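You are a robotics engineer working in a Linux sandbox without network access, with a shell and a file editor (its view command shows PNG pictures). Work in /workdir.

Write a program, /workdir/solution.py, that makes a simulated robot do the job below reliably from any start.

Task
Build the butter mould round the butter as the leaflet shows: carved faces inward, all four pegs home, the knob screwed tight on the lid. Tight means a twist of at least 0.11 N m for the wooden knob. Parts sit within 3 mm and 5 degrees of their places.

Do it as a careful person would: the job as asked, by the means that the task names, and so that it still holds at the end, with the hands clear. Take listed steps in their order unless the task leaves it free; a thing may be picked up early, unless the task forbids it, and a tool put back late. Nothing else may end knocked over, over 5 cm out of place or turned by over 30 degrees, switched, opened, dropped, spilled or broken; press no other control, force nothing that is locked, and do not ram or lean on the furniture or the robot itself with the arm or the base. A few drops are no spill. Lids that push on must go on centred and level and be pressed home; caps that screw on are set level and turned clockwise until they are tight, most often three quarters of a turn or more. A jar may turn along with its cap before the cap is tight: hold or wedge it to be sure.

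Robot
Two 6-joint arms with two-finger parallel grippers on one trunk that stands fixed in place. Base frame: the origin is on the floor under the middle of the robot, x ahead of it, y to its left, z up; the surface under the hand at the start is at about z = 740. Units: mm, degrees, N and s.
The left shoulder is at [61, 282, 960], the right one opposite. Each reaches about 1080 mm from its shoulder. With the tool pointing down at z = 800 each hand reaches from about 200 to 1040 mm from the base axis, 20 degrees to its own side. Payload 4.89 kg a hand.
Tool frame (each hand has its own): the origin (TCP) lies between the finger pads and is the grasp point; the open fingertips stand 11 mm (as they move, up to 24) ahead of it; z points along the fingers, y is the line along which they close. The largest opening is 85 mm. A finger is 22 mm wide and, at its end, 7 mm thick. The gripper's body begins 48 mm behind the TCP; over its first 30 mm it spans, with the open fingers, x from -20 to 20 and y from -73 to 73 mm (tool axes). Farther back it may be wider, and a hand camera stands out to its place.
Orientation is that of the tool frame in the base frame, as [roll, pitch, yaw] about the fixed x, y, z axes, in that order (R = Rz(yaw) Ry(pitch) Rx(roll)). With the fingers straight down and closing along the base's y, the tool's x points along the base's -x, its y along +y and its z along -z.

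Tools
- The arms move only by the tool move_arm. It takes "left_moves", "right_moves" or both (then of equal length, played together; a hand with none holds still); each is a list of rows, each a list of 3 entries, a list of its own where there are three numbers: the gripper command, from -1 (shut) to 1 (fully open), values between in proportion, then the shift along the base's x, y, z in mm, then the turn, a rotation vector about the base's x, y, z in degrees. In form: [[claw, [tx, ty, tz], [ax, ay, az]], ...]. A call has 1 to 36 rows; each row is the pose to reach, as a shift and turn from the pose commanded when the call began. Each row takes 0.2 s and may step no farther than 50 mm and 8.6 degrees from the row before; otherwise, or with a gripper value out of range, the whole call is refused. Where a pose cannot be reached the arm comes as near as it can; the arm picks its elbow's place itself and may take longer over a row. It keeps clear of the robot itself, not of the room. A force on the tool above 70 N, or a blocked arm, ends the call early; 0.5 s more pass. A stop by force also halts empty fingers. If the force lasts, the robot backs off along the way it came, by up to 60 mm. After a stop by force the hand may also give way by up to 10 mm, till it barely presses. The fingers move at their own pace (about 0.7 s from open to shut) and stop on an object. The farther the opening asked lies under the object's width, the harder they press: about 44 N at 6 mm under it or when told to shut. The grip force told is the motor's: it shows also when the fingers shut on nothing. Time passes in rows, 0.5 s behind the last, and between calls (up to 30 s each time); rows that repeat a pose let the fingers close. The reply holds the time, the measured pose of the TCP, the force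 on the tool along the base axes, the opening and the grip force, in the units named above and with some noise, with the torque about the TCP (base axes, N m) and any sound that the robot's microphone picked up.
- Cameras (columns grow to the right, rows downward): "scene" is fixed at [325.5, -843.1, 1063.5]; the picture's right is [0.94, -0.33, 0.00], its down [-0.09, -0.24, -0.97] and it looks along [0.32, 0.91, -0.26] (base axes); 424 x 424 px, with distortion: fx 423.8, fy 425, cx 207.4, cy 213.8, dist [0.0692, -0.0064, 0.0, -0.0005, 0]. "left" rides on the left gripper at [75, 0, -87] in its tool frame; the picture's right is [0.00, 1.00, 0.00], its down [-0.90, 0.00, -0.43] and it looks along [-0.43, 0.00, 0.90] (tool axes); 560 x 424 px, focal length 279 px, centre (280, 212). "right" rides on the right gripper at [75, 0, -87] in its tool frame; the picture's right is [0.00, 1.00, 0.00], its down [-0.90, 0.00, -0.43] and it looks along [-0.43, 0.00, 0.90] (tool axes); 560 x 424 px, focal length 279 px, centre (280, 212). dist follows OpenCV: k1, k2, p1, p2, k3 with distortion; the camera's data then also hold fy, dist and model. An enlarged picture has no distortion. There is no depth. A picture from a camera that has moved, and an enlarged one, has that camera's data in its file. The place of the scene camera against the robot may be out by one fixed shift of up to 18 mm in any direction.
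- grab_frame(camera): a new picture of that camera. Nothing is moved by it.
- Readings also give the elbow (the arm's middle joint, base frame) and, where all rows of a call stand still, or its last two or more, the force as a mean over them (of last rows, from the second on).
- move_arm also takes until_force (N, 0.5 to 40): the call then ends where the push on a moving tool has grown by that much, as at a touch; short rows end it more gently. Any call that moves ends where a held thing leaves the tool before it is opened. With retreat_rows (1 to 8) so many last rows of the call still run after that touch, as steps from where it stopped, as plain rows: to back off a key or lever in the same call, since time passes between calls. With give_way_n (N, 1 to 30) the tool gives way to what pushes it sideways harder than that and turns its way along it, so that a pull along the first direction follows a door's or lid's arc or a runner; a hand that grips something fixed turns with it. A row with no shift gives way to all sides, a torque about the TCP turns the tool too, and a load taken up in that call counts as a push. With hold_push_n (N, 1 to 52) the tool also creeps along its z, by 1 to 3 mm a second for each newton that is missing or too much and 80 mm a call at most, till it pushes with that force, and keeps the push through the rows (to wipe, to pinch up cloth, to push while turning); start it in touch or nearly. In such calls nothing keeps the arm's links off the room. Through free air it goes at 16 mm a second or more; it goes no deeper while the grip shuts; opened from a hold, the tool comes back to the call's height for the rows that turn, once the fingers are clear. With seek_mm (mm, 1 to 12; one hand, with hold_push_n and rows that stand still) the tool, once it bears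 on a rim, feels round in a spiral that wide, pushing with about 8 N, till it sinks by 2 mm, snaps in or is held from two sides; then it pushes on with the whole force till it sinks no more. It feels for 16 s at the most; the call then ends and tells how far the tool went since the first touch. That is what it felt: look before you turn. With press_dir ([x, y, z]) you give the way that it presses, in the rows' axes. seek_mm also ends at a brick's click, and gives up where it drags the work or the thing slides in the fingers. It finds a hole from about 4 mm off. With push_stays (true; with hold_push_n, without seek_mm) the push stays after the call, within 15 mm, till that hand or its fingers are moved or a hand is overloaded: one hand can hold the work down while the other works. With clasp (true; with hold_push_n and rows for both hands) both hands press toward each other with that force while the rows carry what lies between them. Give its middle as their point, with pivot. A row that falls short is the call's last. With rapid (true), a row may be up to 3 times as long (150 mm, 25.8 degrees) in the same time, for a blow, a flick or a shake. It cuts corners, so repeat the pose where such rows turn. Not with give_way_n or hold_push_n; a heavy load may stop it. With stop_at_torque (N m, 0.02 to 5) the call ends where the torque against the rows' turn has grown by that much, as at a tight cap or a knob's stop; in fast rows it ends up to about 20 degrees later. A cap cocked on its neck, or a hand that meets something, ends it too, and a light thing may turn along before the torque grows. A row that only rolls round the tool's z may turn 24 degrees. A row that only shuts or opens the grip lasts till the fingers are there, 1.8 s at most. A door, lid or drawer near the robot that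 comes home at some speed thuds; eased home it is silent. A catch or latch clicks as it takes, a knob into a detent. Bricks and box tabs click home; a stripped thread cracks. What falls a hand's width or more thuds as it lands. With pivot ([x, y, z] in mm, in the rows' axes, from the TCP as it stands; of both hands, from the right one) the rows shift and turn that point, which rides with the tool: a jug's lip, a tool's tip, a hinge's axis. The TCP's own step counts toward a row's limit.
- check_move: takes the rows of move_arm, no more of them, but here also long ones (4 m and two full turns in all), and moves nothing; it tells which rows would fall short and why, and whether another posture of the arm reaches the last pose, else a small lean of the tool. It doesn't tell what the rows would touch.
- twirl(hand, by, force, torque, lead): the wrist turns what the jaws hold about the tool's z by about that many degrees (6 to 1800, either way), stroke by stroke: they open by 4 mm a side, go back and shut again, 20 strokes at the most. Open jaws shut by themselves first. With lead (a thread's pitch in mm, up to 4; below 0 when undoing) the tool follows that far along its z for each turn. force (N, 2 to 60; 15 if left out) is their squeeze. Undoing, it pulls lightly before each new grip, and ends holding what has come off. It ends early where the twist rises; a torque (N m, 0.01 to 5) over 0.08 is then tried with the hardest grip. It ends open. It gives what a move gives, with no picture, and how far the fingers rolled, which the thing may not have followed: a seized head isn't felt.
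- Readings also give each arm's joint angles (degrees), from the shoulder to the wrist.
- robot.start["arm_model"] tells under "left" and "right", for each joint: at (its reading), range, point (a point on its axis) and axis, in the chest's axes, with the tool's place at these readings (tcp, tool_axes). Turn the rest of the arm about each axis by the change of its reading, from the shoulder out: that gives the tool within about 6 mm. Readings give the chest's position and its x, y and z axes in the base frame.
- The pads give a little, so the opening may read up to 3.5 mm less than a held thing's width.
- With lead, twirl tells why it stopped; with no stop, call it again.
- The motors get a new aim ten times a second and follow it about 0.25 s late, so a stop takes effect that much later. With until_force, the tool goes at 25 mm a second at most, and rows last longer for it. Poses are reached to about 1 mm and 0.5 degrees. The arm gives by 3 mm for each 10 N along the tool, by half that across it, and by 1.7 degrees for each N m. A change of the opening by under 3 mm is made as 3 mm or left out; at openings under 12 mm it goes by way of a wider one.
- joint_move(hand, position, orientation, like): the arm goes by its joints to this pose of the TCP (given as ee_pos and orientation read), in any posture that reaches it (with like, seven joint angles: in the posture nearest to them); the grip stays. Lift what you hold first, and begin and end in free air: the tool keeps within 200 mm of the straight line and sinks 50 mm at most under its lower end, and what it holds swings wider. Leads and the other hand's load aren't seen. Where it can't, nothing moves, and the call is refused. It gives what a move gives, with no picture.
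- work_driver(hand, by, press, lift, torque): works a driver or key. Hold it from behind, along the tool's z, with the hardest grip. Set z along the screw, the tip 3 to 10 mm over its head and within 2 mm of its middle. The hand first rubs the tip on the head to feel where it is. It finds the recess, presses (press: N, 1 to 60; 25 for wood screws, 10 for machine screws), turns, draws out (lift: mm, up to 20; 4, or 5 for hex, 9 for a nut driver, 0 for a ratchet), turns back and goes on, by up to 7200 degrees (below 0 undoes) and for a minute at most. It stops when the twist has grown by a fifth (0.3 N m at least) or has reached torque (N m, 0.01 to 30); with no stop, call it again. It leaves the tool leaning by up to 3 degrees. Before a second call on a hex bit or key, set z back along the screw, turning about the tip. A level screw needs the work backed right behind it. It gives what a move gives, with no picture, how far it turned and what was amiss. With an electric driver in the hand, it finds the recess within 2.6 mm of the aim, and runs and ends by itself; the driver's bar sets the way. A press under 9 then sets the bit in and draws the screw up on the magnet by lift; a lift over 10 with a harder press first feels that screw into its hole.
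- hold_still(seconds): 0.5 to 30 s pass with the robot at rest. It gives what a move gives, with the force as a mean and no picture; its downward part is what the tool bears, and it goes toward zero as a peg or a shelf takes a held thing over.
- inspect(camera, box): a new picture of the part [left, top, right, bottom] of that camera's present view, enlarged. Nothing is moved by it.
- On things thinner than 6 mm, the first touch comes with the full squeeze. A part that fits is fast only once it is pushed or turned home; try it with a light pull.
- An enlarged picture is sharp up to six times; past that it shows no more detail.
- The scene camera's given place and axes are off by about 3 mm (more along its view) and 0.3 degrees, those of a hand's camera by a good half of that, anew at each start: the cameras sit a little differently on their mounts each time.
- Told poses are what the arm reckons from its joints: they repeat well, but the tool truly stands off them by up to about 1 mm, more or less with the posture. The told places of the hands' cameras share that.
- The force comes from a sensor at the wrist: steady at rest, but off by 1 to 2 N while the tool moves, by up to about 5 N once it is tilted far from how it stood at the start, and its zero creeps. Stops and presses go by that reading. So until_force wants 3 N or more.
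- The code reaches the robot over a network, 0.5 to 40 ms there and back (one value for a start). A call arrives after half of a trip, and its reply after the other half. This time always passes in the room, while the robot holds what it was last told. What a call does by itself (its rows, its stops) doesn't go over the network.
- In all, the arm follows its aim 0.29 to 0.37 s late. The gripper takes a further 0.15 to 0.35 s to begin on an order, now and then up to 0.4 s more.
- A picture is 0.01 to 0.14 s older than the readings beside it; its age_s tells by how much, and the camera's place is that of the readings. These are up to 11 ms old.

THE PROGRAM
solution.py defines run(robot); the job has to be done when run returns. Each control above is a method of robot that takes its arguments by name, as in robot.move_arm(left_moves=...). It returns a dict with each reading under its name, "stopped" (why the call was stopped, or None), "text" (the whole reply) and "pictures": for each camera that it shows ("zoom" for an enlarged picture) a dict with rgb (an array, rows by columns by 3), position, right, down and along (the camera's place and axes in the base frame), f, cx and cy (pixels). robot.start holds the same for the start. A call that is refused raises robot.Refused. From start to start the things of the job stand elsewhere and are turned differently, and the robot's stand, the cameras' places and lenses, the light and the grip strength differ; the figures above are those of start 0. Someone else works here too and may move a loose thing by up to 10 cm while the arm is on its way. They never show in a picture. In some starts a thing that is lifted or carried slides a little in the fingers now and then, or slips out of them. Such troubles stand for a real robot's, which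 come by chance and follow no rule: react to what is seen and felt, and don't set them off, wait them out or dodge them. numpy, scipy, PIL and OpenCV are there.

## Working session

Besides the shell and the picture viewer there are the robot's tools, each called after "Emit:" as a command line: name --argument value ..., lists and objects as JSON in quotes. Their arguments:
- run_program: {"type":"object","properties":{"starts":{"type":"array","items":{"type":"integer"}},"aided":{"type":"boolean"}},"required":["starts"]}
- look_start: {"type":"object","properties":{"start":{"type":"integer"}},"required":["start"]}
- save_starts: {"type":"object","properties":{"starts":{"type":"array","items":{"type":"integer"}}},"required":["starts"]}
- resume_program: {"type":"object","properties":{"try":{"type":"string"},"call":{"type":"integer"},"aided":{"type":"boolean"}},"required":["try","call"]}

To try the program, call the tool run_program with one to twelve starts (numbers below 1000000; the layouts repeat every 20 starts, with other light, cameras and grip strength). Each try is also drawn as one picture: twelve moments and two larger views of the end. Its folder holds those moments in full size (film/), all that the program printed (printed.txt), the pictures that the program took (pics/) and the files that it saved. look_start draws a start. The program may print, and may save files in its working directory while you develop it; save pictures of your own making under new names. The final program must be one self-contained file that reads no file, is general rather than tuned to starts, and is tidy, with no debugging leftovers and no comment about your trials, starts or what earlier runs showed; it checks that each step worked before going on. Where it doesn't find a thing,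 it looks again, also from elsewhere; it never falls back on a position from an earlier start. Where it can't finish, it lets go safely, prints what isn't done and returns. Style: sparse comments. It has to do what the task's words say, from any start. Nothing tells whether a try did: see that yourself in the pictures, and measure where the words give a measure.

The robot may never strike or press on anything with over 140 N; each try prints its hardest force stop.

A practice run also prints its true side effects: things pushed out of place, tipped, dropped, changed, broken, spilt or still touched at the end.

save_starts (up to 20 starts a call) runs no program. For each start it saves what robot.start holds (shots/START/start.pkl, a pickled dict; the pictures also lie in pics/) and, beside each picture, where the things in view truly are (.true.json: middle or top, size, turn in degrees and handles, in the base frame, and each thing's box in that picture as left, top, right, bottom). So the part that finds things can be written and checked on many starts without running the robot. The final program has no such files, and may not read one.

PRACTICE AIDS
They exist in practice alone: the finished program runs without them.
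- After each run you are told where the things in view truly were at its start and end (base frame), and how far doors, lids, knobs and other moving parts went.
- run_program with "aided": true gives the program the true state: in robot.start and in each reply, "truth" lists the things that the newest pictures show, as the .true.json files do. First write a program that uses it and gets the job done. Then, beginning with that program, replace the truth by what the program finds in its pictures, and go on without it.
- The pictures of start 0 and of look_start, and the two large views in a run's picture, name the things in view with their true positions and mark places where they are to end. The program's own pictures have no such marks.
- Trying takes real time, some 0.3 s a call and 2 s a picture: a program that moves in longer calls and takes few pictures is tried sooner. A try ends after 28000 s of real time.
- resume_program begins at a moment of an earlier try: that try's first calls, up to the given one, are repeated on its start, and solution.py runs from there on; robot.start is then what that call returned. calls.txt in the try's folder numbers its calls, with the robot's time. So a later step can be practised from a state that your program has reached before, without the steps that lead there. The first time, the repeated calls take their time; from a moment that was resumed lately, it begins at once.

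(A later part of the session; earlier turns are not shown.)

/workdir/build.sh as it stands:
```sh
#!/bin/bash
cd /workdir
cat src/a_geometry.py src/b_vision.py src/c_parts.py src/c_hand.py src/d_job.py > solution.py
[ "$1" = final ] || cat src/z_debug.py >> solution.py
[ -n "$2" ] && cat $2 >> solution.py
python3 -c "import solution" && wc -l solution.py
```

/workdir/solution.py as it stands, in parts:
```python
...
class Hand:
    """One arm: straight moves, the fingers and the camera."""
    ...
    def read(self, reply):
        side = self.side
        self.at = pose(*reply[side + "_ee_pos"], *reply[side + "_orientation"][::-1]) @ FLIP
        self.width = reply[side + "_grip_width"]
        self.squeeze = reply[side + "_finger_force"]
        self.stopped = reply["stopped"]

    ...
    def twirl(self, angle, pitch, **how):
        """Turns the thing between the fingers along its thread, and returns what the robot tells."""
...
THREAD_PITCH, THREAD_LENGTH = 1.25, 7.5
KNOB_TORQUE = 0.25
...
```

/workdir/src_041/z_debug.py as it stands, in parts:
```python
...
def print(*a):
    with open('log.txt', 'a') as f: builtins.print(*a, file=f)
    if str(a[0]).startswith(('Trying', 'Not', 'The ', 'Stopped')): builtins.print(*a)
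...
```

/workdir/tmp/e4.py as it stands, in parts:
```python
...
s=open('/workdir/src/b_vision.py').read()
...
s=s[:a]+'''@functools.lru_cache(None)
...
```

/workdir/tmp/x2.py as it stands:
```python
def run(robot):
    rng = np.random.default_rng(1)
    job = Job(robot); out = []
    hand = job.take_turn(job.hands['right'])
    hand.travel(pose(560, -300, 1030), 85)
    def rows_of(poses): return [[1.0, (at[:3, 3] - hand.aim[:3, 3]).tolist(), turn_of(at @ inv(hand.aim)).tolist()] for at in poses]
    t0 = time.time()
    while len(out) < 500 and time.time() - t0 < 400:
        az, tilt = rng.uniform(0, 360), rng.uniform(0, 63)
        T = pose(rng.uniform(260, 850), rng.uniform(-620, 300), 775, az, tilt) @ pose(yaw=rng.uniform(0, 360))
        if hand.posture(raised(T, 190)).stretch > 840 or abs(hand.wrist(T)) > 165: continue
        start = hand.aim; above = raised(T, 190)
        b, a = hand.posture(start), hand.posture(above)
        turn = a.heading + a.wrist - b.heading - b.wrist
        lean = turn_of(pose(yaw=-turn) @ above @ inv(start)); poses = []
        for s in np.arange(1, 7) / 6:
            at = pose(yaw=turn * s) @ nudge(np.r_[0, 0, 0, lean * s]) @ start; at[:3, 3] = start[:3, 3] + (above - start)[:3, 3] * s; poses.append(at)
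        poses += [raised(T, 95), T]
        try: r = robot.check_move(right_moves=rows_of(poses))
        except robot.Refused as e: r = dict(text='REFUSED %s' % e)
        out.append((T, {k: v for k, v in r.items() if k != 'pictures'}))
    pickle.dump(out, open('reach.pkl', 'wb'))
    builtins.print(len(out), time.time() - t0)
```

View /workdir/tmp/o.png

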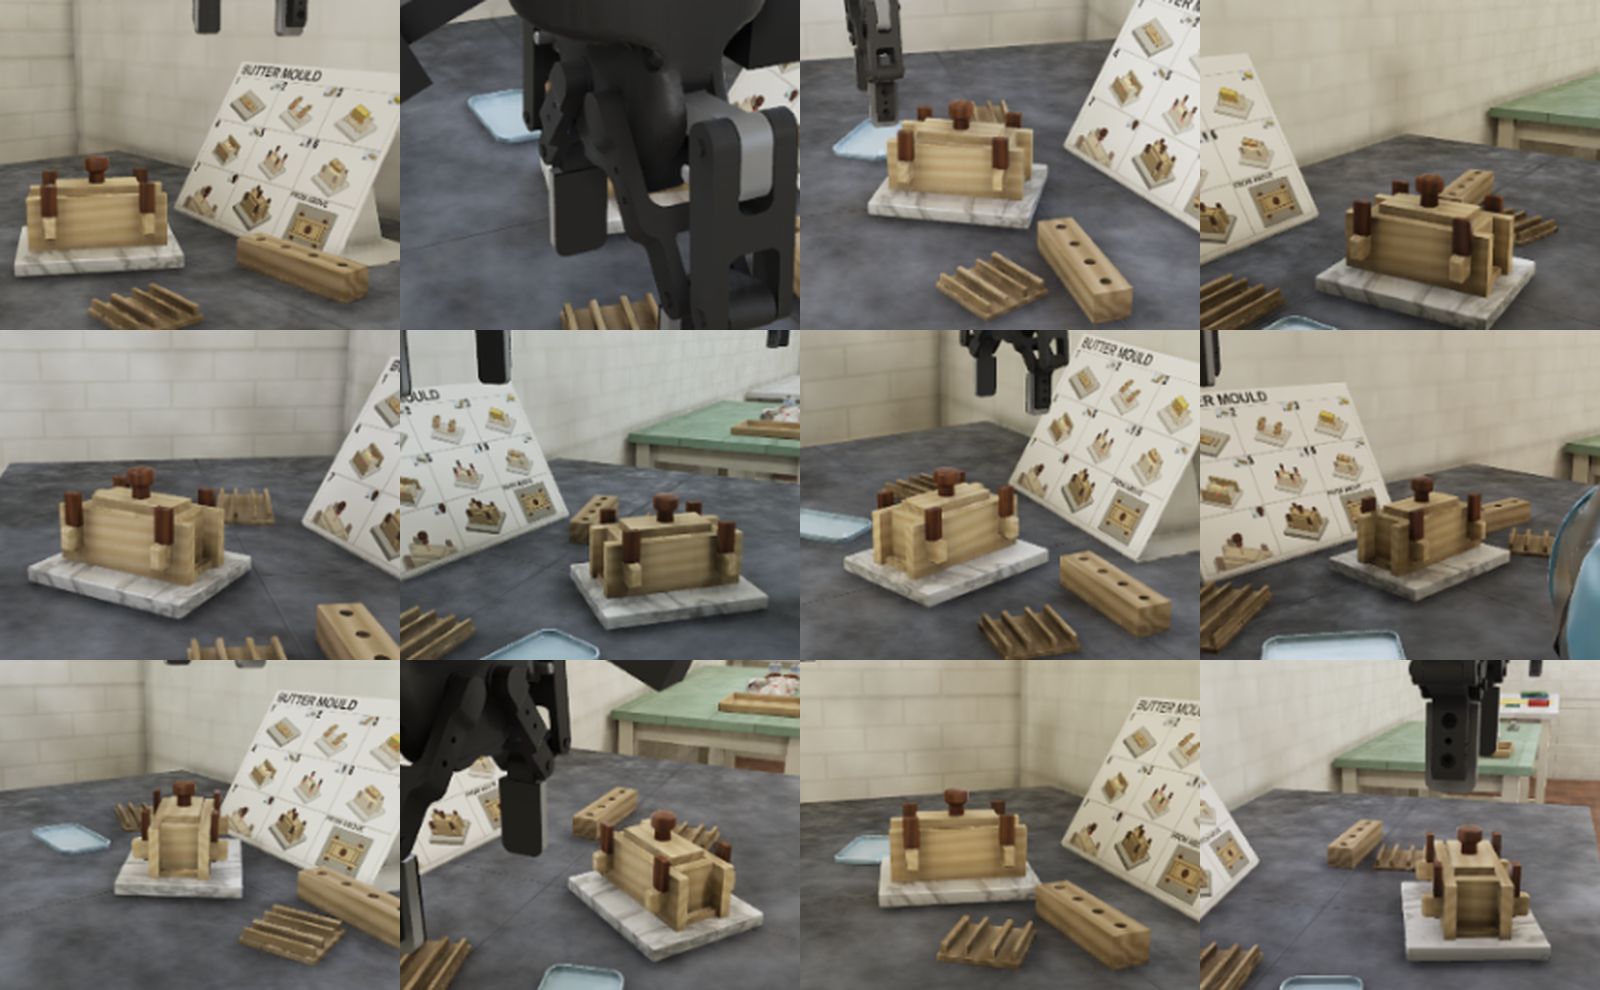

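Emit:
run_program --starts '[136,137,138,139,140,141,142,143]' --aided false

```text
start 136: the program ran to its end; ended at 874 s after 367 calls; force stops 0; side effects: none; picture: runs/042_start136/film.png
truly, at the start (base frame, mm): marble bed middle [504.0, 26.0, 756.0], turned -13.0 degrees; end board middle [589.0, -248.0, 785.0], turned -20.0 degrees; carved side middle [683.0, 215.0, 785.0], turned -96.0 degrees; end board middle [641.0, -268.0, 785.0], turned -20.0 degrees; carved side middle [739.0, 208.0, 785.0], turned -96.0 degrees; locking peg middle [736.0, -139.0, 785.0], turned -97.0 degrees; locking peg middle [730.0, -187.0, 785.0], turned -97.0 degrees; locking peg middle [725.0, -235.0, 785.0], turned -97.0 degrees; locking peg middle [719.0, -283.0, 785.0], turned -97.0 degrees; cold butter middle [517.0, 291.0, 771.0], turned -84.0 degrees; mould lid middle [482.0, -288.0, 757.0], turned 98.0 degrees; wooden knob middle [773.0, -478.0, 759.0], turned -95.0 degrees; peg block middle [727.0, -211.0, 760.0], turned -97.0 degrees; short draining stand middle [615.0, -258.0, 750.0], turned -110.0 degrees; long draining stand middle [711.0, 211.0, 750.0], turned -96.0 degrees; blue dish middle [517.0, 291.0, 746.0], turned -84.0 degrees
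truly, at the end (base frame, mm): marble bed middle [504.0, 26.0, 756.0], turned -13.0 degrees; end board middle [569.0, 9.0, 800.0], turned -14.0 degrees; carved side middle [495.0, -11.0, 800.0], turned 166.0 degrees; end board middle [437.0, 42.0, 800.0], turned -14.0 degrees; carved side middle [512.0, 61.0, 800.0], turned -14.0 degrees; locking peg middle [449.0, 91.0, 820.0], turned 166.0 degrees; locking peg middle [425.0, -8.0, 820.0], turned 166.0 degrees; locking peg middle [557.0, -40.0, 819.0], turned 166.0 degrees; locking peg middle [581.0, 58.0, 819.0], turned 166.0 degrees; cold butter middle [505.0, 26.0, 800.0], turned -13.0 degrees; mould lid middle [502.0, 25.0, 844.0], turned 166.0 degrees; wooden knob middle [502.0, 25.0, 869.0], turned -44.0 degrees; blue dish middle [517.0, 291.0, 746.0], turned -84.0 degrees
Stopped: the knob is jammed on its stud
Not in place: knob

start 137: the program ran to its end; ended at 805 s after 367 calls; force stops 0; side effects: none; picture: runs/042_start137/film.png
truly, at the start (base frame, mm): marble bed middle [609.0, 6.0, 756.0], turned 164.0 degrees; end board middle [593.0, -277.0, 785.0], turned 17.0 degrees; carved side middle [676.0, 321.0, 785.0], turned -115.0 degrees; end board middle [646.0, -261.0, 785.0], turned 17.0 degrees; carved side middle [727.0, 297.0, 785.0], turned -115.0 degrees; locking peg middle [720.0, -183.0, 785.0], turned -90.0 degrees; locking peg middle [720.0, -231.0, 785.0], turned -90.0 degrees; locking peg middle [720.0, -279.0, 785.0], turned -90.0 degrees; locking peg middle [720.0, -327.0, 785.0], turned -90.0 degrees; cold butter middle [497.0, 274.0, 771.0], turned -72.0 degrees; mould lid middle [771.0, -442.0, 757.0], turned 25.0 degrees; wooden knob middle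 [440.0, -262.0, 759.0], turned -156.0 degrees; short draining stand middle [620.0, -269.0, 750.0], turned -73.0 degrees; blue dish middle [497.0, 274.0, 746.0], turned -72.0 degrees; peg block middle [720.0, -255.0, 760.0], turned -90.0 degrees; long draining stand middle [701.0, 309.0, 750.0], turned -115.0 degrees
truly, at the end (base frame, mm): marble bed middle [609.0, 6.0, 756.0], turned 164.0 degrees; end board middle [674.0, -13.0, 800.0], turned 164.0 degrees; carved side middle [599.0, -29.0, 800.0], turned 164.0 degrees; end board middle [543.0, 25.0, 800.0], turned 164.0 degrees; carved side middle [619.0, 40.0, 800.0], turned -16.0 degrees; locking peg middle [529.0, -24.0, 819.0], turned 164.0 degrees; locking peg middle [558.0, 73.0, 819.0], turned 164.0 degrees; locking peg middle [688.0, 36.0, 819.0], turned -16.0 degrees; locking peg middle [660.0, -62.0, 819.0], turned -16.0 degrees; cold butter middle [609.0, 7.0, 800.0], turned -16.0 degrees; mould lid middle [610.0, 6.0, 844.0], turned -16.0 degrees; wooden knob middle [610.0, 6.0, 869.0], turned -141.0 degrees; blue dish middle [497.0, 274.0, 746.0], turned -72.0 degrees
The mould is built.

start 138: the program ran to its end; ended at 826 s after 372 calls; force stops 0; side effects: none; picture: runs/042_start138/film.png
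truly, at the start (base frame, mm): marble bed middle [474.0, -6.0, 756.0], turned 94.0 degrees; end board middle [466.0, -265.0, 785.0], turned 24.0 degrees; carved side middle [593.0, 234.0, 785.0], turned -89.0 degrees; end board middle [517.0, -242.0, 785.0], turned 24.0 degrees; carved side middle [649.0, 235.0, 785.0], turned -89.0 degrees; locking peg middle [640.0, -103.0, 785.0], turned -100.0 degrees; locking peg middle [632.0, -150.0, 785.0], turned -100.0 degrees; locking peg middle [624.0, -198.0, 785.0], turned -100.0 degrees; locking peg middle [616.0, -245.0, 785.0], turned -100.0 degrees; cold butter middle [459.0, 258.0, 771.0], turned -84.0 degrees; mould lid middle [691.0, -422.0, 757.0], turned 133.0 degrees; wooden knob middle [703.0, -232.0, 759.0], turned -86.0 degrees; short draining stand middle [491.0, -253.0, 750.0], turned -66.0 degrees; peg block middle [628.0, -174.0, 760.0], turned -100.0 degrees; long draining stand middle [621.0, 235.0, 750.0], turned -89.0 degrees; blue dish middle [459.0, 258.0, 746.0], turned -84.0 degrees
truly, at the end (base frame, mm): marble bed middle [474.0, -6.0, 756.0], turned 94.0 degrees; end board middle [478.0, -74.0, 800.0], turned 94.0 degrees; carved side middle [438.0, -8.0, 800.0], turned 94.0 degrees; end board middle [469.0, 62.0, 800.0], turned 94.0 degrees; carved side middle [510.0, -4.0, 800.0], turned -86.0 degrees; locking peg middle [428.0, -77.0, 819.0], turned -87.0 degrees; locking peg middle [418.0, 59.0, 819.0], turned -86.0 degrees; locking peg middle [529.0, -71.0, 819.0], turned -87.0 degrees; locking peg middle [520.0, 65.0, 819.0], turned -86.0 degrees; cold butter middle [475.0, -6.0, 800.0], turned -86.0 degrees; mould lid middle [474.0, -6.0, 844.0], turned -86.0 degrees; wooden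 knob middle [474.0, -6.0, 869.0], turned -51.0 degrees; blue dish middle [459.0, 258.0, 746.0], turned -84.0 degrees; short draining stand middle [491.0, -253.0, 750.0], turned -66.0 degrees
The mould is built.

start 139: the program ran to its end; ended at 840 s after 376 calls; force stops 0; side effects: none; picture: runs/042_start139/film.png
truly, at the start (base frame, mm): marble bed middle [596.0, 3.0, 756.0], turned 126.0 degrees; end board middle [477.0, -259.0, 785.0], turned 19.0 degrees; carved side middle [648.0, 265.0, 785.0], turned -90.0 degrees; end board middle [530.0, -241.0, 785.0], turned 19.0 degrees; carved side middle [704.0, 265.0, 785.0], turned -90.0 degrees; locking peg middle [637.0, -190.0, 785.0], turned -97.0 degrees; locking peg middle [631.0, -238.0, 785.0], turned -97.0 degrees; locking peg middle [625.0, -285.0, 785.0], turned -97.0 degrees; locking peg middle [619.0, -333.0, 785.0], turned -97.0 degrees; cold butter middle [530.0, 256.0, 771.0], turned -83.0 degrees; mould lid middle [493.0, -422.0, 757.0], turned 0.0 degrees; wooden knob middle [697.0, -201.0, 759.0], turned 94.0 degrees; peg block middle [628.0, -261.0, 760.0], turned -97.0 degrees; short draining stand middle [504.0, -250.0, 750.0], turned -71.0 degrees; blue dish middle [530.0, 256.0, 746.0], turned -83.0 degrees; leaflet middle [867.0, -30.0, 873.0], turned -89.0 degrees
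truly, at the end (base frame, mm): marble bed middle [596.0, 3.0, 756.0], turned 126.0 degrees; end board middle [635.0, -53.0, 800.0], turned 125.0 degrees; carved side middle [566.0, -18.0, 800.0], turned 126.0 degrees; end board middle [556.0, 58.0, 800.0], turned 125.0 degrees; carved side middle [625.0, 23.0, 800.0], turned -54.0 degrees; locking peg middle [676.0, -23.0, 819.0], turned 125.0 degrees; locking peg middle [594.0, -82.0, 819.0], turned 125.0 degrees; locking peg middle [515.0, 29.0, 819.0], turned 126.0 degrees; locking peg middle [597.0, 87.0, 819.0], turned -55.0 degrees; cold butter middle [596.0, 4.0, 800.0], turned -54.0 degrees; mould lid middle [596.0, 3.0, 844.0], turned -54.0 degrees; wooden knob middle [596.0, 3.0, 869.0], turned 131.0 degrees; short draining stand middle [504.0, -250.0, 750.0], turned -71.0 degrees; blue dish middle [530.0, 256.0, 746.0], turned -83.0 degrees; peg block middle [628.0, -261.0, 760.0], turned -97.0 degrees
The mould is built.

start 140: the program ran to its end; ended at 827 s after 371 calls; force stops 0; side effects: none; picture: runs/042_start140/film.png
truly, at the start (base frame, mm): marble bed middle [653.0, 62.0, 756.0], turned 68.0 degrees; end board middle [535.0, -211.0, 785.0], turned -21.0 degrees; carved side middle [724.0, 331.0, 785.0], turned -99.0 degrees; end board middle [587.0, -232.0, 785.0], turned -21.0 degrees; carved side middle [780.0, 322.0, 785.0], turned -99.0 degrees; locking peg middle [713.0, -171.0, 785.0], turned -91.0 degrees; locking peg middle [712.0, -219.0, 785.0], turned -91.0 degrees; locking peg middle [711.0, -267.0, 785.0], turned -91.0 degrees; locking peg middle [710.0, -315.0, 785.0], turned -91.0 degrees; cold butter middle [537.0, 343.0, 771.0],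 turned -115.0 degrees; mould lid middle [452.0, -344.0, 757.0], turned -17.0 degrees; wooden knob middle [843.0, -272.0, 759.0], turned -132.0 degrees; peg block middle [712.0, -243.0, 760.0], turned -91.0 degrees; short draining stand middle [561.0, -221.0, 750.0], turned -111.0 degrees; long draining stand middle [752.0, 326.0, 750.0], turned -99.0 degrees; blue dish middle [537.0, 343.0, 746.0], turned -115.0 degrees
truly, at the end (base frame, mm): marble bed middle [653.0, 62.0, 756.0], turned 68.0 degrees; end board middle [678.0, 125.0, 800.0], turned -113.0 degrees; carved side middle [619.0, 77.0, 800.0], turned 68.0 degrees; end board middle [626.0, 0.0, 800.0], turned -113.0 degrees; carved side middle [686.0, 48.0, 800.0], turned -112.0 degrees; locking peg middle [673.0, -20.0, 819.0], turned -113.0 degrees; locking peg middle [632.0, 145.0, 819.0], turned -113.0 degrees; locking peg middle [725.0, 105.0, 819.0], turned 67.0 degrees; locking peg middle [580.0, 19.0, 819.0], turned -113.0 degrees; cold butter middle [652.0, 63.0, 800.0], turned -113.0 degrees; mould lid middle [653.0, 63.0, 844.0], turned 68.0 degrees; wooden knob middle [653.0, 63.0, 869.0], turned -92.0 degrees; blue dish middle [537.0, 343.0, 746.0], turned -115.0 degrees
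The mould is built.

start 141: the program ran to its end; ended at 801 s after 367 calls; force stops 0; side effects: none; picture: runs/042_start141/film.png
truly, at the start (base frame, mm): marble bed middle [517.0, 21.0, 756.0], turned -31.0 degrees; end board middle [442.0, -234.0, 785.0], turned -26.0 degrees; carved side middle [622.0, 318.0, 785.0], turned -103.0 degrees; end board middle [493.0, -259.0, 785.0], turned -26.0 degrees; carved side middle [676.0, 305.0, 785.0], turned -103.0 degrees; locking peg middle [669.0, -195.0, 785.0], turned -98.0 degrees; locking peg middle [663.0, -242.0, 785.0], turned -98.0 degrees; locking peg middle [657.0, -290.0, 785.0], turned -98.0 degrees; locking peg middle [650.0, -337.0, 785.0], turned -98.0 degrees; cold butter middle [440.0, 276.0, 771.0], turned -107.0 degrees; mould lid middle [524.0, -446.0, 757.0], turned 9.0 degrees; wooden knob middle [745.0, -229.0, 759.0], turned 72.0 degrees; peg block middle [660.0, -266.0, 760.0], turned -98.0 degrees; short draining stand middle [467.0, -247.0, 750.0], turned -116.0 degrees; blue dish middle [440.0, 276.0, 746.0], turned -107.0 degrees; long draining stand middle [649.0, 312.0, 750.0], turned -103.0 degrees
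truly, at the end (base frame, mm): marble bed middle [517.0, 21.0, 756.0], turned -31.0 degrees; end board middle [459.0, 57.0, 800.0], turned -31.0 degrees; carved side middle [498.0, -9.0, 800.0], turned 149.0 degrees; end board middle [575.0, -13.0, 800.0], turned -31.0 degrees; carved side middle [536.0, 53.0, 800.0], turned -31.0 degrees; locking peg middle [548.0, -56.0, 819.0], turned 149.0 degrees; locking peg middle [485.0, 100.0, 819.0], turned 149.0 degrees; locking peg middle [433.0, 14.0, 819.0], turned 148.0 degrees; locking peg middle [601.0, 30.0, 819.0], turned 148.0 degrees; cold butter middle [517.0, 22.0, 800.0], turned 149.0 degrees; mould lid middle [516.0, 22.0, 844.0], turned -31.0 degrees; wooden knob middle [516.0, 22.0, 869.0], turned 102.0 degrees; blue dish middle [440.0, 276.0, 746.0], turned -107.0 degrees; short draining stand middle [467.0, -247.0, 750.0], turned -116.0 degrees; long draining stand middle [649.0, 312.0, 750.0], turned -103.0 degrees
The mould is built.

start 142: the program ran to its end; ended at 834 s after 378 calls; force stops 0; side effects: none; picture: runs/042_start142/film.png
truly, at the start (base frame, mm): marble bed middle [726.0, 20.0, 756.0], turned 172.0 degrees; end board middle [615.0, -245.0, 785.0], turned -22.0 degrees; carved side middle [718.0, 310.0, 785.0], turned -96.0 degrees; end board middle [666.0, -267.0, 785.0], turned -22.0 degrees; carved side middle [773.0, 304.0, 785.0], turned -96.0 degrees; locking peg middle [810.0, -135.0, 785.0], turned -90.0 degrees; locking peg middle [810.0, -183.0, 785.0], turned -90.0 degrees; locking peg middle [810.0, -231.0, 785.0], turned -90.0 degrees; locking peg middle [809.0, -279.0, 785.0], turned -90.0 degrees; cold butter middle [616.0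, 227.0, 771.0], turned -96.0 degrees; mould lid middle [841.0, -431.0, 757.0], turned 90.0 degrees; wooden knob middle [664.0, -479.0, 759.0], turned 74.0 degrees; short draining stand middle [640.0, -256.0, 750.0], turned -112.0 degrees; blue dish middle [616.0, 227.0, 746.0], turned -96.0 degrees; peg block middle [810.0, -207.0, 760.0], turned -90.0 degrees; long draining stand middle [746.0, 307.0, 750.0], turned -96.0 degrees
truly, at the end (base frame, mm): marble bed middle [726.0, 20.0, 756.0], turned 172.0 degrees; end board middle [794.0, 11.0, 800.0], turned -9.0 degrees; carved side middle [721.0, -15.0, 800.0], turned 172.0 degrees; end board middle [659.0, 30.0, 800.0], turned -9.0 degrees; carved side middle [732.0, 56.0, 800.0], turned -8.0 degrees; locking peg middle [652.0, -20.0, 819.0], turned 171.0 degrees; locking peg middle [801.0, 61.0, 819.0], turned 171.0 degrees; locking peg middle [786.0, -39.0, 819.0], turned 171.0 degrees; locking peg middle [667.0, 80.0, 819.0], turned 171.0 degrees; mould lid middle [726.0, 20.0, 844.0], turned 172.0 degrees; wooden knob middle [726.0, 20.0, 869.0], turned 126.0 degrees
The mould is built.

start 143: the program ran to its end; ended at 797 s after 370 calls; force stops 0; side effects: none; picture: runs/042_start143/film.png
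truly, at the start (base frame, mm): marble bed middle [602.0, -17.0, 756.0], turned 11.0 degrees; end board middle [638.0, -227.0, 785.0], turned -17.0 degrees; carved side middle [694.0, 296.0, 785.0], turned -79.0 degrees; end board middle [692.0, -243.0, 785.0], turned -17.0 degrees; carved side middle [749.0, 308.0, 785.0], turned -79.0 degrees; locking peg middle [766.0, -178.0, 785.0], turned -90.0 degrees; locking peg middle [766.0, -226.0, 785.0], turned -90.0 degrees; locking peg middle [766.0, -274.0, 785.0], turned -90.0 degrees; locking peg middle [766.0, -322.0, 785.0], turned -90.0 degrees; cold butter middle [561.0, 195.0, 771.0], turned -88.0 degrees; mould lid middle [542.0, -242.0, 757.0], turned 71.0 degrees; wooden knob middle [567.0, -412.0, 759.0], turned -86.0 degrees; blue dish middle [561.0, 195.0, 746.0], turned -88.0 degrees; long draining stand middle [722.0, 302.0, 750.0], turned -79.0 degrees; leaflet middle [931.0, -6.0, 873.0], turned -83.0 degrees; peg block middle [766.0, -250.0, 760.0], turned -90.0 degrees
truly, at the end (base frame, mm): marble bed middle [602.0, -17.0, 756.0], turned 11.0 degrees; end board middle [535.0, -30.0, 800.0], turned 11.0 degrees; carved side middle [595.0, 19.0, 800.0], turned 11.0 degrees; end board middle [669.0, -3.0, 800.0], turned 11.0 degrees; carved side middle [609.0, -52.0, 800.0], turned -169.0 degrees; locking peg middle [526.0, 20.0, 819.0], turned -169.0 degrees; locking peg middle [678.0, -53.0, 819.0], turned -169.0 degrees; locking peg middle [545.0, -79.0, 819.0], turned 11.0 degrees; locking peg middle [658.0, 47.0, 819.0], turned 11.0 degrees; cold butter middle [603.0, -17.0, 800.0], turned 11.0 degrees; mould lid middle [602.0, -16.0, 844.0], turned 11.0 degrees; wooden knob middle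 [602.0, -16.0, 869.0], turned -74.0 degrees
The mould is built.
```

```bash
cd /workdir; tail -42 runs/042_start136/calls.txt; echo; for s in 137 138 139 140 141 142 143; do echo $s $(grep twirl runs/042_start$s/calls.txt | awk '{print $2}'); done; for s in 124 125 126 127 128 129 130 131 132 133 134 135; do echo $s $(grep twirl runs/041_start$s/calls.txt | awk '{print $2}'); done; cat src/z_debug.py; grep -h -i "twirl\|twist" runs/038_start11[2-5]/log.txt | cut -c1-330
```

```text
326 559.7 s move_arm
327 559.7 s grab_frame
328 561.4 s move_arm
329 563.7 s move_arm
330 566.2 s move_arm
331 621.5 s twirl
332 622.6 s move_arm
333 678.0 s twirl
334 679.1 s move_arm
335 737.8 s twirl
336 739.1 s move_arm
337 740.2 s move_arm
338 741.3 s move_arm
339 742.4 s move_arm
340 743.5 s move_arm
341 744.5 s move_arm
342 831.0 s twirl
343 833.3 s move_arm
344 835.5 s twirl
345 836.6 s move_arm
346 838.8 s twirl
347 839.9 s move_arm
348 842.1 s twirl
349 843.2 s move_arm
350 845.4 s twirl
351 846.5 s move_arm
352 848.6 s twirl
353 849.7 s move_arm
354 851.9 s twirl
355 853.0 s move_arm
356 855.2 s twirl
357 856.3 s move_arm
358 858.5 s twirl
359 859.6 s move_arm
360 861.8 s twirl
361 862.9 s move_arm
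362 865.1 s twirl
363 866.2 s move_arm
364 868.4 s twirl
365 869.5 s move_arm
366 870.5 s move_arm
367 874.0 s move_arm

137 606.3 660.9 717.9 732.0 746.5
138 620.2 676.9 733.9 748.8 764.4
139 624.2 681.3 737.6 752.6 767.7
140 624.3 680.9 737.0 751.6 766.6
141 603.4 657.7 712.5 726.9 741.5
142 622.5 677.7 733.7 748.5 763.7
143 602.5 657.1 712.3 726.3 740.5
124 672.6 728.5 783.3 797.4 811.4
125 630.8 685.2 740.1 754.2 769.1
126 617.0 671.7 726.4 740.5 754.8
127 611.6 666.7 720.9 734.9 749.4
128 597.2 652.9 707.9 722.8 737.6
129 616.3 672.8 728.4 743.7 758.3
130 588.6 644.6 699.3 713.9 728.7
131 635.1 689.5 745.1 759.5 774.3
132 702.2 756.8 810.6 824.2 839.0
133 611.7 666.2 722.4 737.4 752.3
134 614.3 669.6 724.9 739.5 754.2
135 649.7 706.5 764.0 778.7 793.5


# ---- development hooks
import pickle, time, sys
import builtins
def print(*a):
    with open('log.txt', 'a') as f: builtins.print(*a, file=f)
    if str(a[0]).startswith(('Trying', 'Not', 'The ', 'Stopped')): builtins.print(*a)
np.set_printoptions(precision=1, suppress=True, linewidth=200)
_D = dict(n=0, view=None, truth=None, depth=0, t=0, calls=0, fits=[], t0=time.time())
_NAMES = {id(v): k for k, v in list(globals().items()) if isinstance(v, Shape)}
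def _v6(T): return np.r_[T[:3, 3], yaw_of(T), tilt_of(T)]
def _flush():
    if _D['view'] is not None:
        pickle.dump(dict(_D['view'], fits=_D['fits']), open('v%03d.pkl' % _D['n'], 'wb'))
    _D['fits'] = []
_view_of = Hand.view_of
def view_of(self, picture):
    _flush(); _D['n'] += 1
    _D['view'] = dict(pic={k: v for k, v in picture.items()}, mount=self.mount, hand=self.at, width=self.width, truth=_D['truth'], side=self.side)
    print('  view %d t=%.0f call %d %s at' % (_D['n'], _D['t'], _D['calls'], self.side), _v6(self.at), 'w', self.width, 'ff', self.squeeze, 'f %.0f' % picture['f'])
    return _view_of(self, picture)
Hand.view_of = view_of
_TN = dict(BED='marble bed', SLAB='marble bed', END='end board', SIDE='carved side', BUTTER='cold butter', PEG='locking peg', LID='mould lid', KNOB='wooden knob')
def _err(shape, at):
    c = carry(at, shape.middle); n = _NAMES.get(id(shape))
    tt = [t for t in _D['truth'] or [] if t['name'] == _TN.get(n)]
    if not tt: return ''
    t = min(tt, key=lambda t: norm(c - t['centre']))
    return 'err %s yaw %.1f tilt %s' % (c - t['centre'], wrap(yaw_of(at) - t['yaw'], 180), t['tilt'])
_fit = fit
def fit(view, shape, guess, span, others=(), frame=None, *a, **k):
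    f = _fit(view, shape, guess, span, others, frame, *a, **k)
    if not _D['depth']:
        fr = guess if frame is None else frame
        d = inv(fr) @ f.at @ inv(guess) @ fr
        print('    fit %-6s %.2f/%d d' % (_NAMES.get(id(shape)), f.score, f.count), np.r_[d[:3, 3], turn_of(d)], _err(shape, f.at))
        _D['fits'].append(dict(name=_NAMES.get(id(shape)), at=f.at, score=f.score, matches=f.matches, guess=guess, span=span, frame=frame, others=[(_NAMES.get(id(s)), T) for s, T in others], k=k))
    return f
_detect = detect
def detect(view, shape, *a, **k):
    _D['depth'] += 1
    fs = _detect(view, shape, *a, **k)
    _D['depth'] -= 1
    print('    detect', _NAMES.get(id(shape)), *['%.2f/%d@%d,%d' % (f.score, f.count, *f.at[:2, 3]) for f in fs])
    _D['fits'] += [dict(name=_NAMES.get(id(shape)), at=f.at, score=f.score, matches=f.matches, det=True) for f in fs]
    return fs
_cal = calibrate
def calibrate(v, f):
    m, b, e = _cal(v, f); print('    calib', m[:3, 3], turn_of(m).round(2).tolist(), _v6(b), 'rms %.2f' % e); return m, b, e
_feel = Hand.feel
def feel(self, target, force, *a, **k):
    r = _feel(self, target, force, *a, **k); print('    feel short %.1f' % r, 'STOP' if self.stopped else '', 'off', (self.at - target)[:3, 3], 'F', _D['F'][self.side], 'call', _D['calls']); return r
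Hand.feel = feel
_grip = Hand.grip
def grip(self, o):
    _grip(self, o); print('    grip %.1f -> w %.1f ff %.1f' % (o, self.width, self.squeeze))
Hand.grip = grip
def _wrapm(name):
    o = getattr(Job, name)
    def w(self, *a, **k):
        print('>', name, self.hand.side, *[x for x in a if isinstance(x, (int, str))], 't=%.0f call %d real %.0f' % (_D['t'], _D['calls'], time.time() - _D['t0']))
        r = o(self, *a, **k)
        if name == 'review': print('   ', *['%s %s' % (n, _v6(p.at)[[0, 1, 3]]) for n, p in self.pieces.items()])
        if name == 'survey': print('    leads', *['%s %s' % (_v6(at), _err(a[0].shape, at)) for at in self.trails[a[0]].leads])
        if name == 'choose': print('    plan %.0f' % r.cost, r.hand and r.hand.side, _v6(r.at), 'direct', r.direct, *(['grip', a[0].grips.index(r.grip), 'w', r.grip.width, 'lean %.0f' % tilt_of(r.grip.frame), 'tilt %.0f' % tilt_of(r.at @ r.grip.frame)] if r.hand else []))
        return r
    setattr(Job, name, w)
for _n in dir(Job):
    if _n.startswith('add_') or _n in ('push_side', 'thread_side', 'review', 'choose', 'survey', 'calibrate_camera', 'find_bed', 'close_sides', 'square_up', 'set_aside', 'leave'): _wrapm(_n)
_search = search
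def search(views, shape, *a):
    fs = _search(views, shape, *a); print('    search', *['%.2f' % f.score for f in fs]); return fs
_put = Hand.put_down
def put_down(self, at):
    print('    put down at', _v6(at), 'hand', _v6(at @ inv(self.load.seat))); _put(self, at)
Hand.put_down = put_down
class _Spy:
    def __init__(s, r): s._r = r; s.start = r.start; s.Refused = r.Refused
    def __getattr__(s, n):
        def call(**k):
            r = getattr(s._r, n)(**k); _D['calls'] += 1
            if r.get('pictures'): _D['truth'] = r.get('truth')
            if 't' in r: _D['t'] = r['t']
            if 'left_force' in r: _D['F'] = dict(left=r['left_force'], right=r['right_force'])
            ex = [l for l in r['text'].split('\n') if not l.startswith(('left', 'right', 'chest', 't:')) and 'as was asked' not in l and 'of its own' not in l and l]
            if ex and n not in ('grab_frame', 'inspect'): print('    !! call', _D['calls'], 't', _D['t'], n, ex, r.get('left_grip_width'), r.get('right_grip_width'))
            return r
        return call
_run = run
def run(robot):
    _D['truth'] = robot.start.get('truth')
    try: _run(_Spy(robot))
    finally:
        _flush(); print("real %.0f" % (time.time() - _D["t0"]))
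    !! call 338 t 617.7 twirl ['fingers rolled: 720.0', 'strokes: 6'] 85.3 52.5
    !! call 340 t 672.2 twirl ['fingers rolled: 720.0', 'strokes: 6'] 85.3 52.0
    !! call 342 t 726.5 twirl ['fingers rolled: 720.0', 'strokes: 6'] 85.3 52.0
    !! call 344 t 740.6 twirl ['fingers rolled: 1.0', 'strokes: 2', 'stopped: the twist at the wrist rose to the torque asked for'] 85.3 52.5
    !! call 346 t 755.1 twirl ['fingers rolled: 7.0', 'strokes: 2', 'stopped: the twist at the wrist rose to the torque asked for'] 85.3 52.5
    !! call 360 t 693.6 twirl ['fingers rolled: 720.0', 'strokes: 6'] 85.2 53.3
    !! call 362 t 749.9 twirl ['fingers rolled: 720.0', 'strokes: 6'] 85.2 52.3
    !! call 364 t 806.7 twirl ['fingers rolled: 720.0', 'strokes: 6'] 85.2 53.3
    !! call 366 t 821.5 twirl ['fingers rolled: 13.0', 'strokes: 2', 'stopped: the twist at the wrist rose to the torque asked for'] 85.2 52.3
    !! call 368 t 836.3 twirl ['fingers rolled: 8.0', 'strokes: 2', 'stopped: the twist at the wrist rose to the torque asked for'] 85.2 53.5
    !! call 326 t 587.9 twirl ['fingers rolled: 720.0', 'strokes: 6'] 84.8 52.0
    !! call 328 t 642.6 twirl ['fingers rolled: 720.0', 'strokes: 6'] 84.8 52.0
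    !! call 330 t 697.5 twirl ['fingers rolled: 720.0', 'strokes: 6'] 84.8 52.0
    !! call 332 t 711.4 twirl ['fingers rolled: 2.0', 'strokes: 2', 'stopped: the twist at the wrist rose to the torque asked for'] 84.8 52.5
    !! call 334 t 725.4 twirl ['fingers rolled: 1.0', 'strokes: 2', 'stopped: the twist at the wrist rose to the torque asked for'] 84.8 52.5
    !! call 331 t 641.6 twirl ['fingers rolled: 720.0', 'strokes: 6'] 85.3 53.7
    !! call 333 t 698.6 twirl ['fingers rolled: 720.0', 'strokes: 6'] 85.3 53.7
    !! call 335 t 755.7 twirl ['fingers rolled: 720.0', 'strokes: 6'] 85.3 53.7
    !! call 337 t 771.4 twirl ['fingers rolled: 12.0', 'strokes: 2', 'stopped: the twist at the wrist rose to the torque asked for'] 85.3 52.9
    !! call 339 t 786.6 twirl ['fingers rolled: 8.0', 'strokes: 2', 'stopped: the twist at the wrist rose to the torque asked for'] 85.3 53.7
```

```bash
cd /workdir && cp solution.py tmp/final_041.py && cat > tmp/x_probe.py <<'E'


class _Spy:
    def __init__(s, r): s._r = r; s.start = r.start; s.Refused = r.Refused
    def __getattr__(s, n):
        def call(**k):
            r = getattr(s._r, n)(**k)
            ex = [l for l in r['text'].split('\n') if not l.startswith(('left', 'chest', 'right_elbow')) and l]
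            if n not in ('grab_frame', 'inspect'): print(n, {a: b for a, b in k.items() if 'moves' not in a}, np.round(k.get('right_moves', [[0, [0], [0]]])[-1][1], 1), np.round(k.get('right_moves', [[0, [0], [0]]])[-1][2], 1), ' | '.join(ex).replace('right_', ''))
            return r
        return call
def _hand(robot, side='right'):
    h = Hand.__new__(Hand); h.robot, h.side, h.sign = robot, side, -1
    h.shoulder = np.array([60.0, -420.0, 960.0]); h.read(robot.start); h.aim, h.opening, h.load = h.at, h.width, None
    return h
def run(robot):
    print(robot.start['text'])
    h = _hand(_Spy(robot))
    for a in (720, 720, 90):
        h.twirl(a, THREAD_PITCH, force=15, torque=KNOB_TORQUE)
        robot.grab_frame(camera='right')
E
./build.sh final tmp/x_probe.py
```

```text
1774 solution.py
```

Emit:
resume_program --try "042_start136" --call 334

```text
start 136: the program crashed; ended at 758 s after 14 calls; force stops 0; side effects: bm knob is still touched; picture: runs/043_start136/film.png
truly, at the start (base frame, mm): marble bed middle [504.0, 26.0, 756.0], turned -13.0 degrees; end board middle [589.0, -248.0, 785.0], turned -20.0 degrees; carved side middle [683.0, 215.0, 785.0], turned -96.0 degrees; end board middle [641.0, -268.0, 785.0], turned -20.0 degrees; carved side middle [739.0, 208.0, 785.0], turned -96.0 degrees; locking peg middle [736.0, -139.0, 785.0], turned -97.0 degrees; locking peg middle [730.0, -187.0, 785.0], turned -97.0 degrees; locking peg middle [725.0, -235.0, 785.0], turned -97.0 degrees; locking peg middle [719.0, -283.0, 785.0], turned -97.0 degrees; cold butter middle [517.0, 291.0, 771.0], turned -84.0 degrees; mould lid middle [482.0, -288.0, 757.0], turned 98.0 degrees; wooden knob middle [773.0, -478.0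, 759.0], turned -95.0 degrees; peg block middle [727.0, -211.0, 760.0], turned -97.0 degrees; short draining stand middle [615.0, -258.0, 750.0], turned -110.0 degrees; long draining stand middle [711.0, 211.0, 750.0], turned -96.0 degrees; blue dish middle [517.0, 291.0, 746.0], turned -84.0 degrees
truly, at the end (base frame, mm): marble bed middle [504.0, 26.0, 756.0], turned -13.0 degrees; end board middle [571.0, 9.0, 800.0], turned -14.0 degrees; carved side middle [497.0, -11.0, 800.0], turned 166.0 degrees; end board middle [439.0, 41.0, 800.0], turned -14.0 degrees; carved side middle [514.0, 61.0, 800.0], turned -14.0 degrees; locking peg middle [452.0, 90.0, 820.0], turned 166.0 degrees; locking peg middle [428.0, -8.0, 820.0], turned 166.0 degrees; locking peg middle [560.0, -41.0, 820.0], turned 166.0 degrees; locking peg middle [584.0, 58.0, 820.0], turned 166.0 degrees; mould lid middle [507.0, 24.0, 843.0], turned 166.0 degrees; wooden knob middle [507.0, 24.0, 867.0], turned -55.0 degrees; blue dish middle [517.0, 291.0, 746.0], turned -84.0 degrees; long draining stand middle [711.0, 211.0, 750.0], turned -96.0 degrees; short draining stand middle [615.0, -258.0, 750.0], turned -110.0 degrees; peg block middle [727.0, -211.0, 760.0], turned -97.0 degrees
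| ee_pos: [504.1, 24.0, 910.2] | orientation: [179.6, 0.1, -133.3] | force: [-9.1, 1.8, 33.4] | wrist_torque: [-0.05, 0.16, -0.08] | grip_width: 0.0 | finger_force: 30.8 | joint angles: [32.5, 24.2, 0.0, 95.7, 119.9, 89.6, -14.2] | right joints allow a turn about the tool's z of: [190.0, -160.0]
move_arm {} [-0.6 -0.3 -2.5] [-0.3 -0.2 -0.2] t: 754.7 | ee_pos: [503.9, 24.0, 910.2] | orientation: [-179.7, 0.3, -133.3] | force: [-8.2, 2.8, 39.9] | wrist_torque: [0.0, 0.2, -0.04] | grip_width: 0.0 | finger_force: 31.1 | joint angles: [32.7, 24.1, 0.0, 96.0, 120.4, 90.2, -14.0] | right joints allow a turn about the tool's z of: [190.0, -160.0]
move_arm {} [-0.4 -0.3 -2.5] [-0.   0.4 -0.2] t: 755.8 | ee_pos: [504.2, 24.0, 910.1] | orientation: [179.8, 0.0, -133.5] | force: [-8.4, 1.6, 44.1] | wrist_torque: [0.01, 0.17, 0.08] | grip_width: 0.0 | finger_force: 31.2 | joint angles: [32.6, 24.3, 0.0, 95.7, 119.9, 89.8, -13.9] | right joints allow a turn about the tool's z of: [180.0, -160.0]
move_arm {} [-0.7 -0.3 -2.4] [-0.1 -0.1 -0. ] t: 756.9 | ee_pos: [504.0, 24.0, 910.1] | orientation: [-179.6, 0.2, -133.5] | force: [-7.9, 2.7, 47.8] | wrist_torque: [0.09, 0.13, -0.02] | grip_width: 0.0 | finger_force: 31.0 | joint angles: [32.8, 24.2, 0.0, 95.9, 120.3, 90.4, -13.7] | right joints allow a turn about the tool's z of: [180.0, -160.0]
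move_arm {} [-0.5 -0.3 -2.4] [0.1 0.4 0. ] t: 758.0 | ee_pos: [504.0, 23.7, 910.0] | orientation: [-179.9, 0.3, -133.5] | force: [-6.2, 3.2, 53.9] | wrist_torque: [-0.01, 0.08, -0.03] | grip_width: 0.0 | finger_force: 30.6 | joint angles: [32.6, 24.1, 0.0, 96.0, 120.4, 90.0, -13.9] | right joints allow a turn about the tool's z of: [180.0, -160.0]
Traceback (most recent call last):
  File "solution.py", line 1773, in run
    h.twirl(a, THREAD_PITCH, force=15, torque=KNOB_TORQUE)
    ~~~~~~~^^^^^^^^^^^^^^^^^^^^^^^^^^^^^^^^^^^^^^^^^^^^^^^
  File "solution.py", line 1147, in twirl
    self.go(raised(start, min((self.at - start)[2, 3], pitch * abs(angle) / 360)), settle=1)
    ~~~~~~~^^^^^^^^^^^^^^^^^^^^^^^^^^^^^^^^^^^^^^^^^^^^^^^^^^^^^^^^^^^^^^^^^^^^^^^^^^^^^^^^^
  File "solution.py", line 1026, in go
    raise Trouble("the %s arm cannot reach its place" % self.side)
<run_path>.Trouble: the right arm cannot reach its place
```

```bash
cd /workdir && cp tmp/final_041.py solution.py; cat runs/043_start136/printed.txt | cut -c1-620
```

```text
t: 679.1
left_ee_pos: [400.0, 479.6, 1080.0]
left_orientation: [180.0, 0.2, -179.8]
left_force: [0.8, -0.4, 0.3]
left_wrist_torque: [0.06, 0.12, 0.0]
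left_grip_width: 84.9
left_finger_force: 0.1
left_joint angles: [-32.9, -24.2, 0.0, 118.0, 94.0, 89.9, -32.7]
left_elbow: [-81.9, 320.0, 1348.0]
right_ee_pos: [503.5, 23.7, 905.5]
right_orientation: [180.0, 0.0, -133.5]
right_force: [0.0, 0.0, 0.2]
right_wrist_torque: [-0.04, 0.01, -0.02]
right_grip_width: 52.0
right_finger_force: 0.0
right_joint angles: [32.7, 24.4, 0.0, 96.2, 120.6, 90.0, -13.8]
right_elbow: [204.1, -319.0, 1347.0]
right joints allow a turn about the tool's z of: [190.0, -160.0]
chest position: [-0.1, 0.0, 959.9]
chest axes: [[1.0, 0.0, 0.0], [0.0, 1.0, 0.0], [0.0, 0.0, 1.0]]
twirl {'hand': 'right', 'by': 720, 'lead': np.float64(1.25), 'force': 15, 'torque': 0.25} [0] [0] t: 743.9 | ee_pos: [503.6, 23.5, 905.2] | orientation: [179.4, 0.1, -138.0] | force: [-0.2, 0.3, 0.8] | mean force: [-0.12, 0.04, 2.22] | wrist_torque: [-0.08, -0.03, 0.0] | grip_width: 52.4 | finger_force: 0.1 | joint angles: [32.4, 24.3, 0.0, 96.4, 120.7, 89.4, -9.6] | fingers rolled: 710.0 | strokes: 7 | stopped: the twist at the wrist rose to the torque asked for
move_arm {} [-0.1  0.2  0. ] [-0.5 -0.3  4.5] t: 745.0 | ee_pos: [503.4, 23.7, 905.3] | orientation: [-179.8, -0.1, -133.2] | force: [-0.4, 0.5, 0.4] | wrist_torque: [-0.08, -0.05, -0.01] | grip_width: 52.4 | finger_force: 0.1 | joint angles: [32.8, 24.4, 0.0, 96.2, 120.5, 90.2, -14.0] | right joints allow a turn about the tool's z of: [190.0, -160.0]
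twirl {'hand': 'right', 'by': 720, 'lead': np.float64(1.25), 'force': 15, 'torque': 0.25} [0] [0] t: 746.8 | ee_pos: [502.7, 24.2, 910.8] | orientation: [-179.9, -0.1, -133.2] | force: [-1.1, -0.1, 1.6] | mean force: [-0.71, 1.55, 2.55] | wrist_torque: [-0.05, -0.1, -0.01] | grip_width: 0.0 | finger_force: 32.8 | joint angles: [32.8, 24.0, 0.0, 95.8, 119.8, 90.1, -14.0] | fingers rolled: 0.0 | strokes: 0 | stopped: the grip shut on nothing
move_arm {} [ 0.8 -0.5 -3.1] [ 0.1  0.  -0.3] t: 748.1 | ee_pos: [502.9, 24.1, 910.3] | orientation: [-180.0, 0.0, -133.5] | force: [-2.9, 1.4, 7.5] | wrist_torque: [-0.08, -0.07, 0.03] | grip_width: 0.0 | finger_force: 30.4 | joint angles: [32.7, 24.0, 0.0, 95.9, 120.0, 89.9, -13.8] | right joints allow a turn about the tool's z of: [180.0, -160.0]
move_arm {} [ 0.6 -0.4 -2.6] [0. 0. 0.] t: 749.2 | ee_pos: [503.0, 24.2, 910.3] | orientation: [179.8, 0.0, -133.4] | force: [-5.7, -0.3, 12.0] | wrist_torque: [-0.11, 0.0, -0.04] | grip_width: 0.0 | finger_force: 30.7 | joint angles: [32.7, 24.1, 0.0, 95.8, 119.9, 89.8, -13.9] | right joints allow a turn about the tool's z of: [190.0, -160.0]
move_arm {} [ 0.5 -0.5 -2.6] [-0.1 -0.1 -0.1] t: 750.3 | ee_pos: [503.4, 24.2, 910.2] | orientation: [179.8, 0.0, -133.4] | force: [-7.6, 0.5, 18.3] | wrist_torque: [-0.11, 0.08, -0.02] | grip_width: 0.0 | finger_force: 30.7 | joint angles: [32.6, 24.1, 0.0, 95.8, 119.9, 89.7, -14.0] | right joints allow a turn about the tool's z of: [180.0, -160.0]
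move_arm {} [ 0.1 -0.5 -2.5] [-0.1 -0.1 -0.1] t: 751.4 | ee_pos: [503.2, 24.1, 910.2] | orientation: [-179.7, 0.3, -133.7] | force: [-6.0, 2.4, 22.8] | wrist_torque: [-0.11, 0.12, -0.08] | grip_width: 0.0 | finger_force: 31.2 | joint angles: [32.8, 24.0, 0.0, 96.1, 120.5, 90.2, -13.5] | right joints allow a turn about the tool's z of: [180.0, -160.0]
move_arm {} [ 0.3 -0.4 -2.5] [-0.   0.4  0.2] t: 752.5 | ee_pos: [503.5, 24.2, 910.1] | orientation: [180.0, 0.1, -133.7] | force: [-7.2, 0.9, 28.9] | wrist_torque: [-0.05, 0.09, -0.06] | grip_width: 0.0 | finger_force: 31.0 | joint angles: [32.7, 24.2, 0.0, 95.9, 120.1, 90.0, -13.6] | right joints allow a turn about the tool's z of: [190.0, -160.0]
move_arm {} [-0.  -0.5 -2.4] [-0.1  0.1  0.2] t: 753.6 | ee_pos: [504.1, 24.0, 910.2] | orientation: [179.6, 0.1, -133.3] | force: [-9.1, 1.8, 33.4] | wrist_torque: [-0.05, 0.16, -0.08] | grip_width: 0.0 | finger_force: 30.8 | joint angles: [32.5, 24.2, 0.0, 95.7, 119.9, 89.6, -14.2] | right joints allow a turn about the tool's z of: [190.0, -160.0]
move_arm {} [-0.6 -0.3 -2.5] [-0.3 -0.2 -0.2] t: 754.7 | ee_pos: [503.9, 24.0, 910.2] | orientation: [-179.7, 0.3, -133.3] | force: [-8.2, 2.8, 39.9] | wrist_torque: [0.0, 0.2, -0.04] | grip_width: 0.0 | finger_force: 31.1 | joint angles: [32.7, 24.1, 0.0, 96.0, 120.4, 90.2, -14.0] | right joints allow a turn about the tool's z of: [190.0, -160.0]
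move_arm {} [-0.4 -0.3 -2.5] [-0.   0.4 -0.2] t: 755.8 | ee_pos: [504.2, 24.0, 910.1] | orientation: [179.8, 0.0, -133.5] | force: [-8.4, 1.6, 44.1] | wrist_torque: [0.01, 0.17, 0.08] | grip_width: 0.0 | finger_force: 31.2 | joint angles: [32.6, 24.3, 0.0, 95.7, 119.9, 89.8, -13.9] | right joints allow a turn about the tool's z of: [180.0, -160.0]
move_arm {} [-0.7 -0.3 -2.4] [-0.1 -0.1 -0. ] t: 756.9 | ee_pos: [504.0, 24.0, 910.1] | orientation: [-179.6, 0.2, -133.5] | force: [-7.9, 2.7, 47.8] | wrist_torque: [0.09, 0.13, -0.02] | grip_width: 0.0 | finger_force: 31.0 | joint angles: [32.8, 24.2, 0.0, 95.9, 120.3, 90.4, -13.7] | right joints allow a turn about the tool's z of: [180.0, -160.0]
move_arm {} [-0.5 -0.3 -2.4] [0.1 0.4 0. ] t: 758.0 | ee_pos: [504.0, 23.7, 910.0] | orientation: [-179.9, 0.3, -133.5] | force: [-6.2, 3.2, 53.9] | wrist_torque: [-0.01, 0.08, -0.03] | grip_width: 0.0 | finger_force: 30.6 | joint angles: [32.6, 24.1, 0.0, 96.0, 120.4, 90.0, -13.9] | right joints allow a turn about the tool's z of: [180.0, -160.0]
Traceback (most recent call last):
  File "solution.py", line 1773, in run
    h.twirl(a, THREAD_PITCH, force=15, torque=KNOB_TORQUE)
    ~~~~~~~^^^^^^^^^^^^^^^^^^^^^^^^^^^^^^^^^^^^^^^^^^^^^^^
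  File "solution.py", line 1147, in twirl
    self.go(raised(start, min((self.at - start)[2, 3], pitch * abs(angle) / 360)), settle=1)
    ~~~~~~~^^^^^^^^^^^^^^^^^^^^^^^^^^^^^^^^^^^^^^^^^^^^^^^^^^^^^^^^^^^^^^^^^^^^^^^^^^^^^^^^^
  File "solution.py", line 1026, in go
    raise Trouble("the %s arm cannot reach its place" % self.side)
<run_path>.Trouble: the right arm cannot reach its place
```

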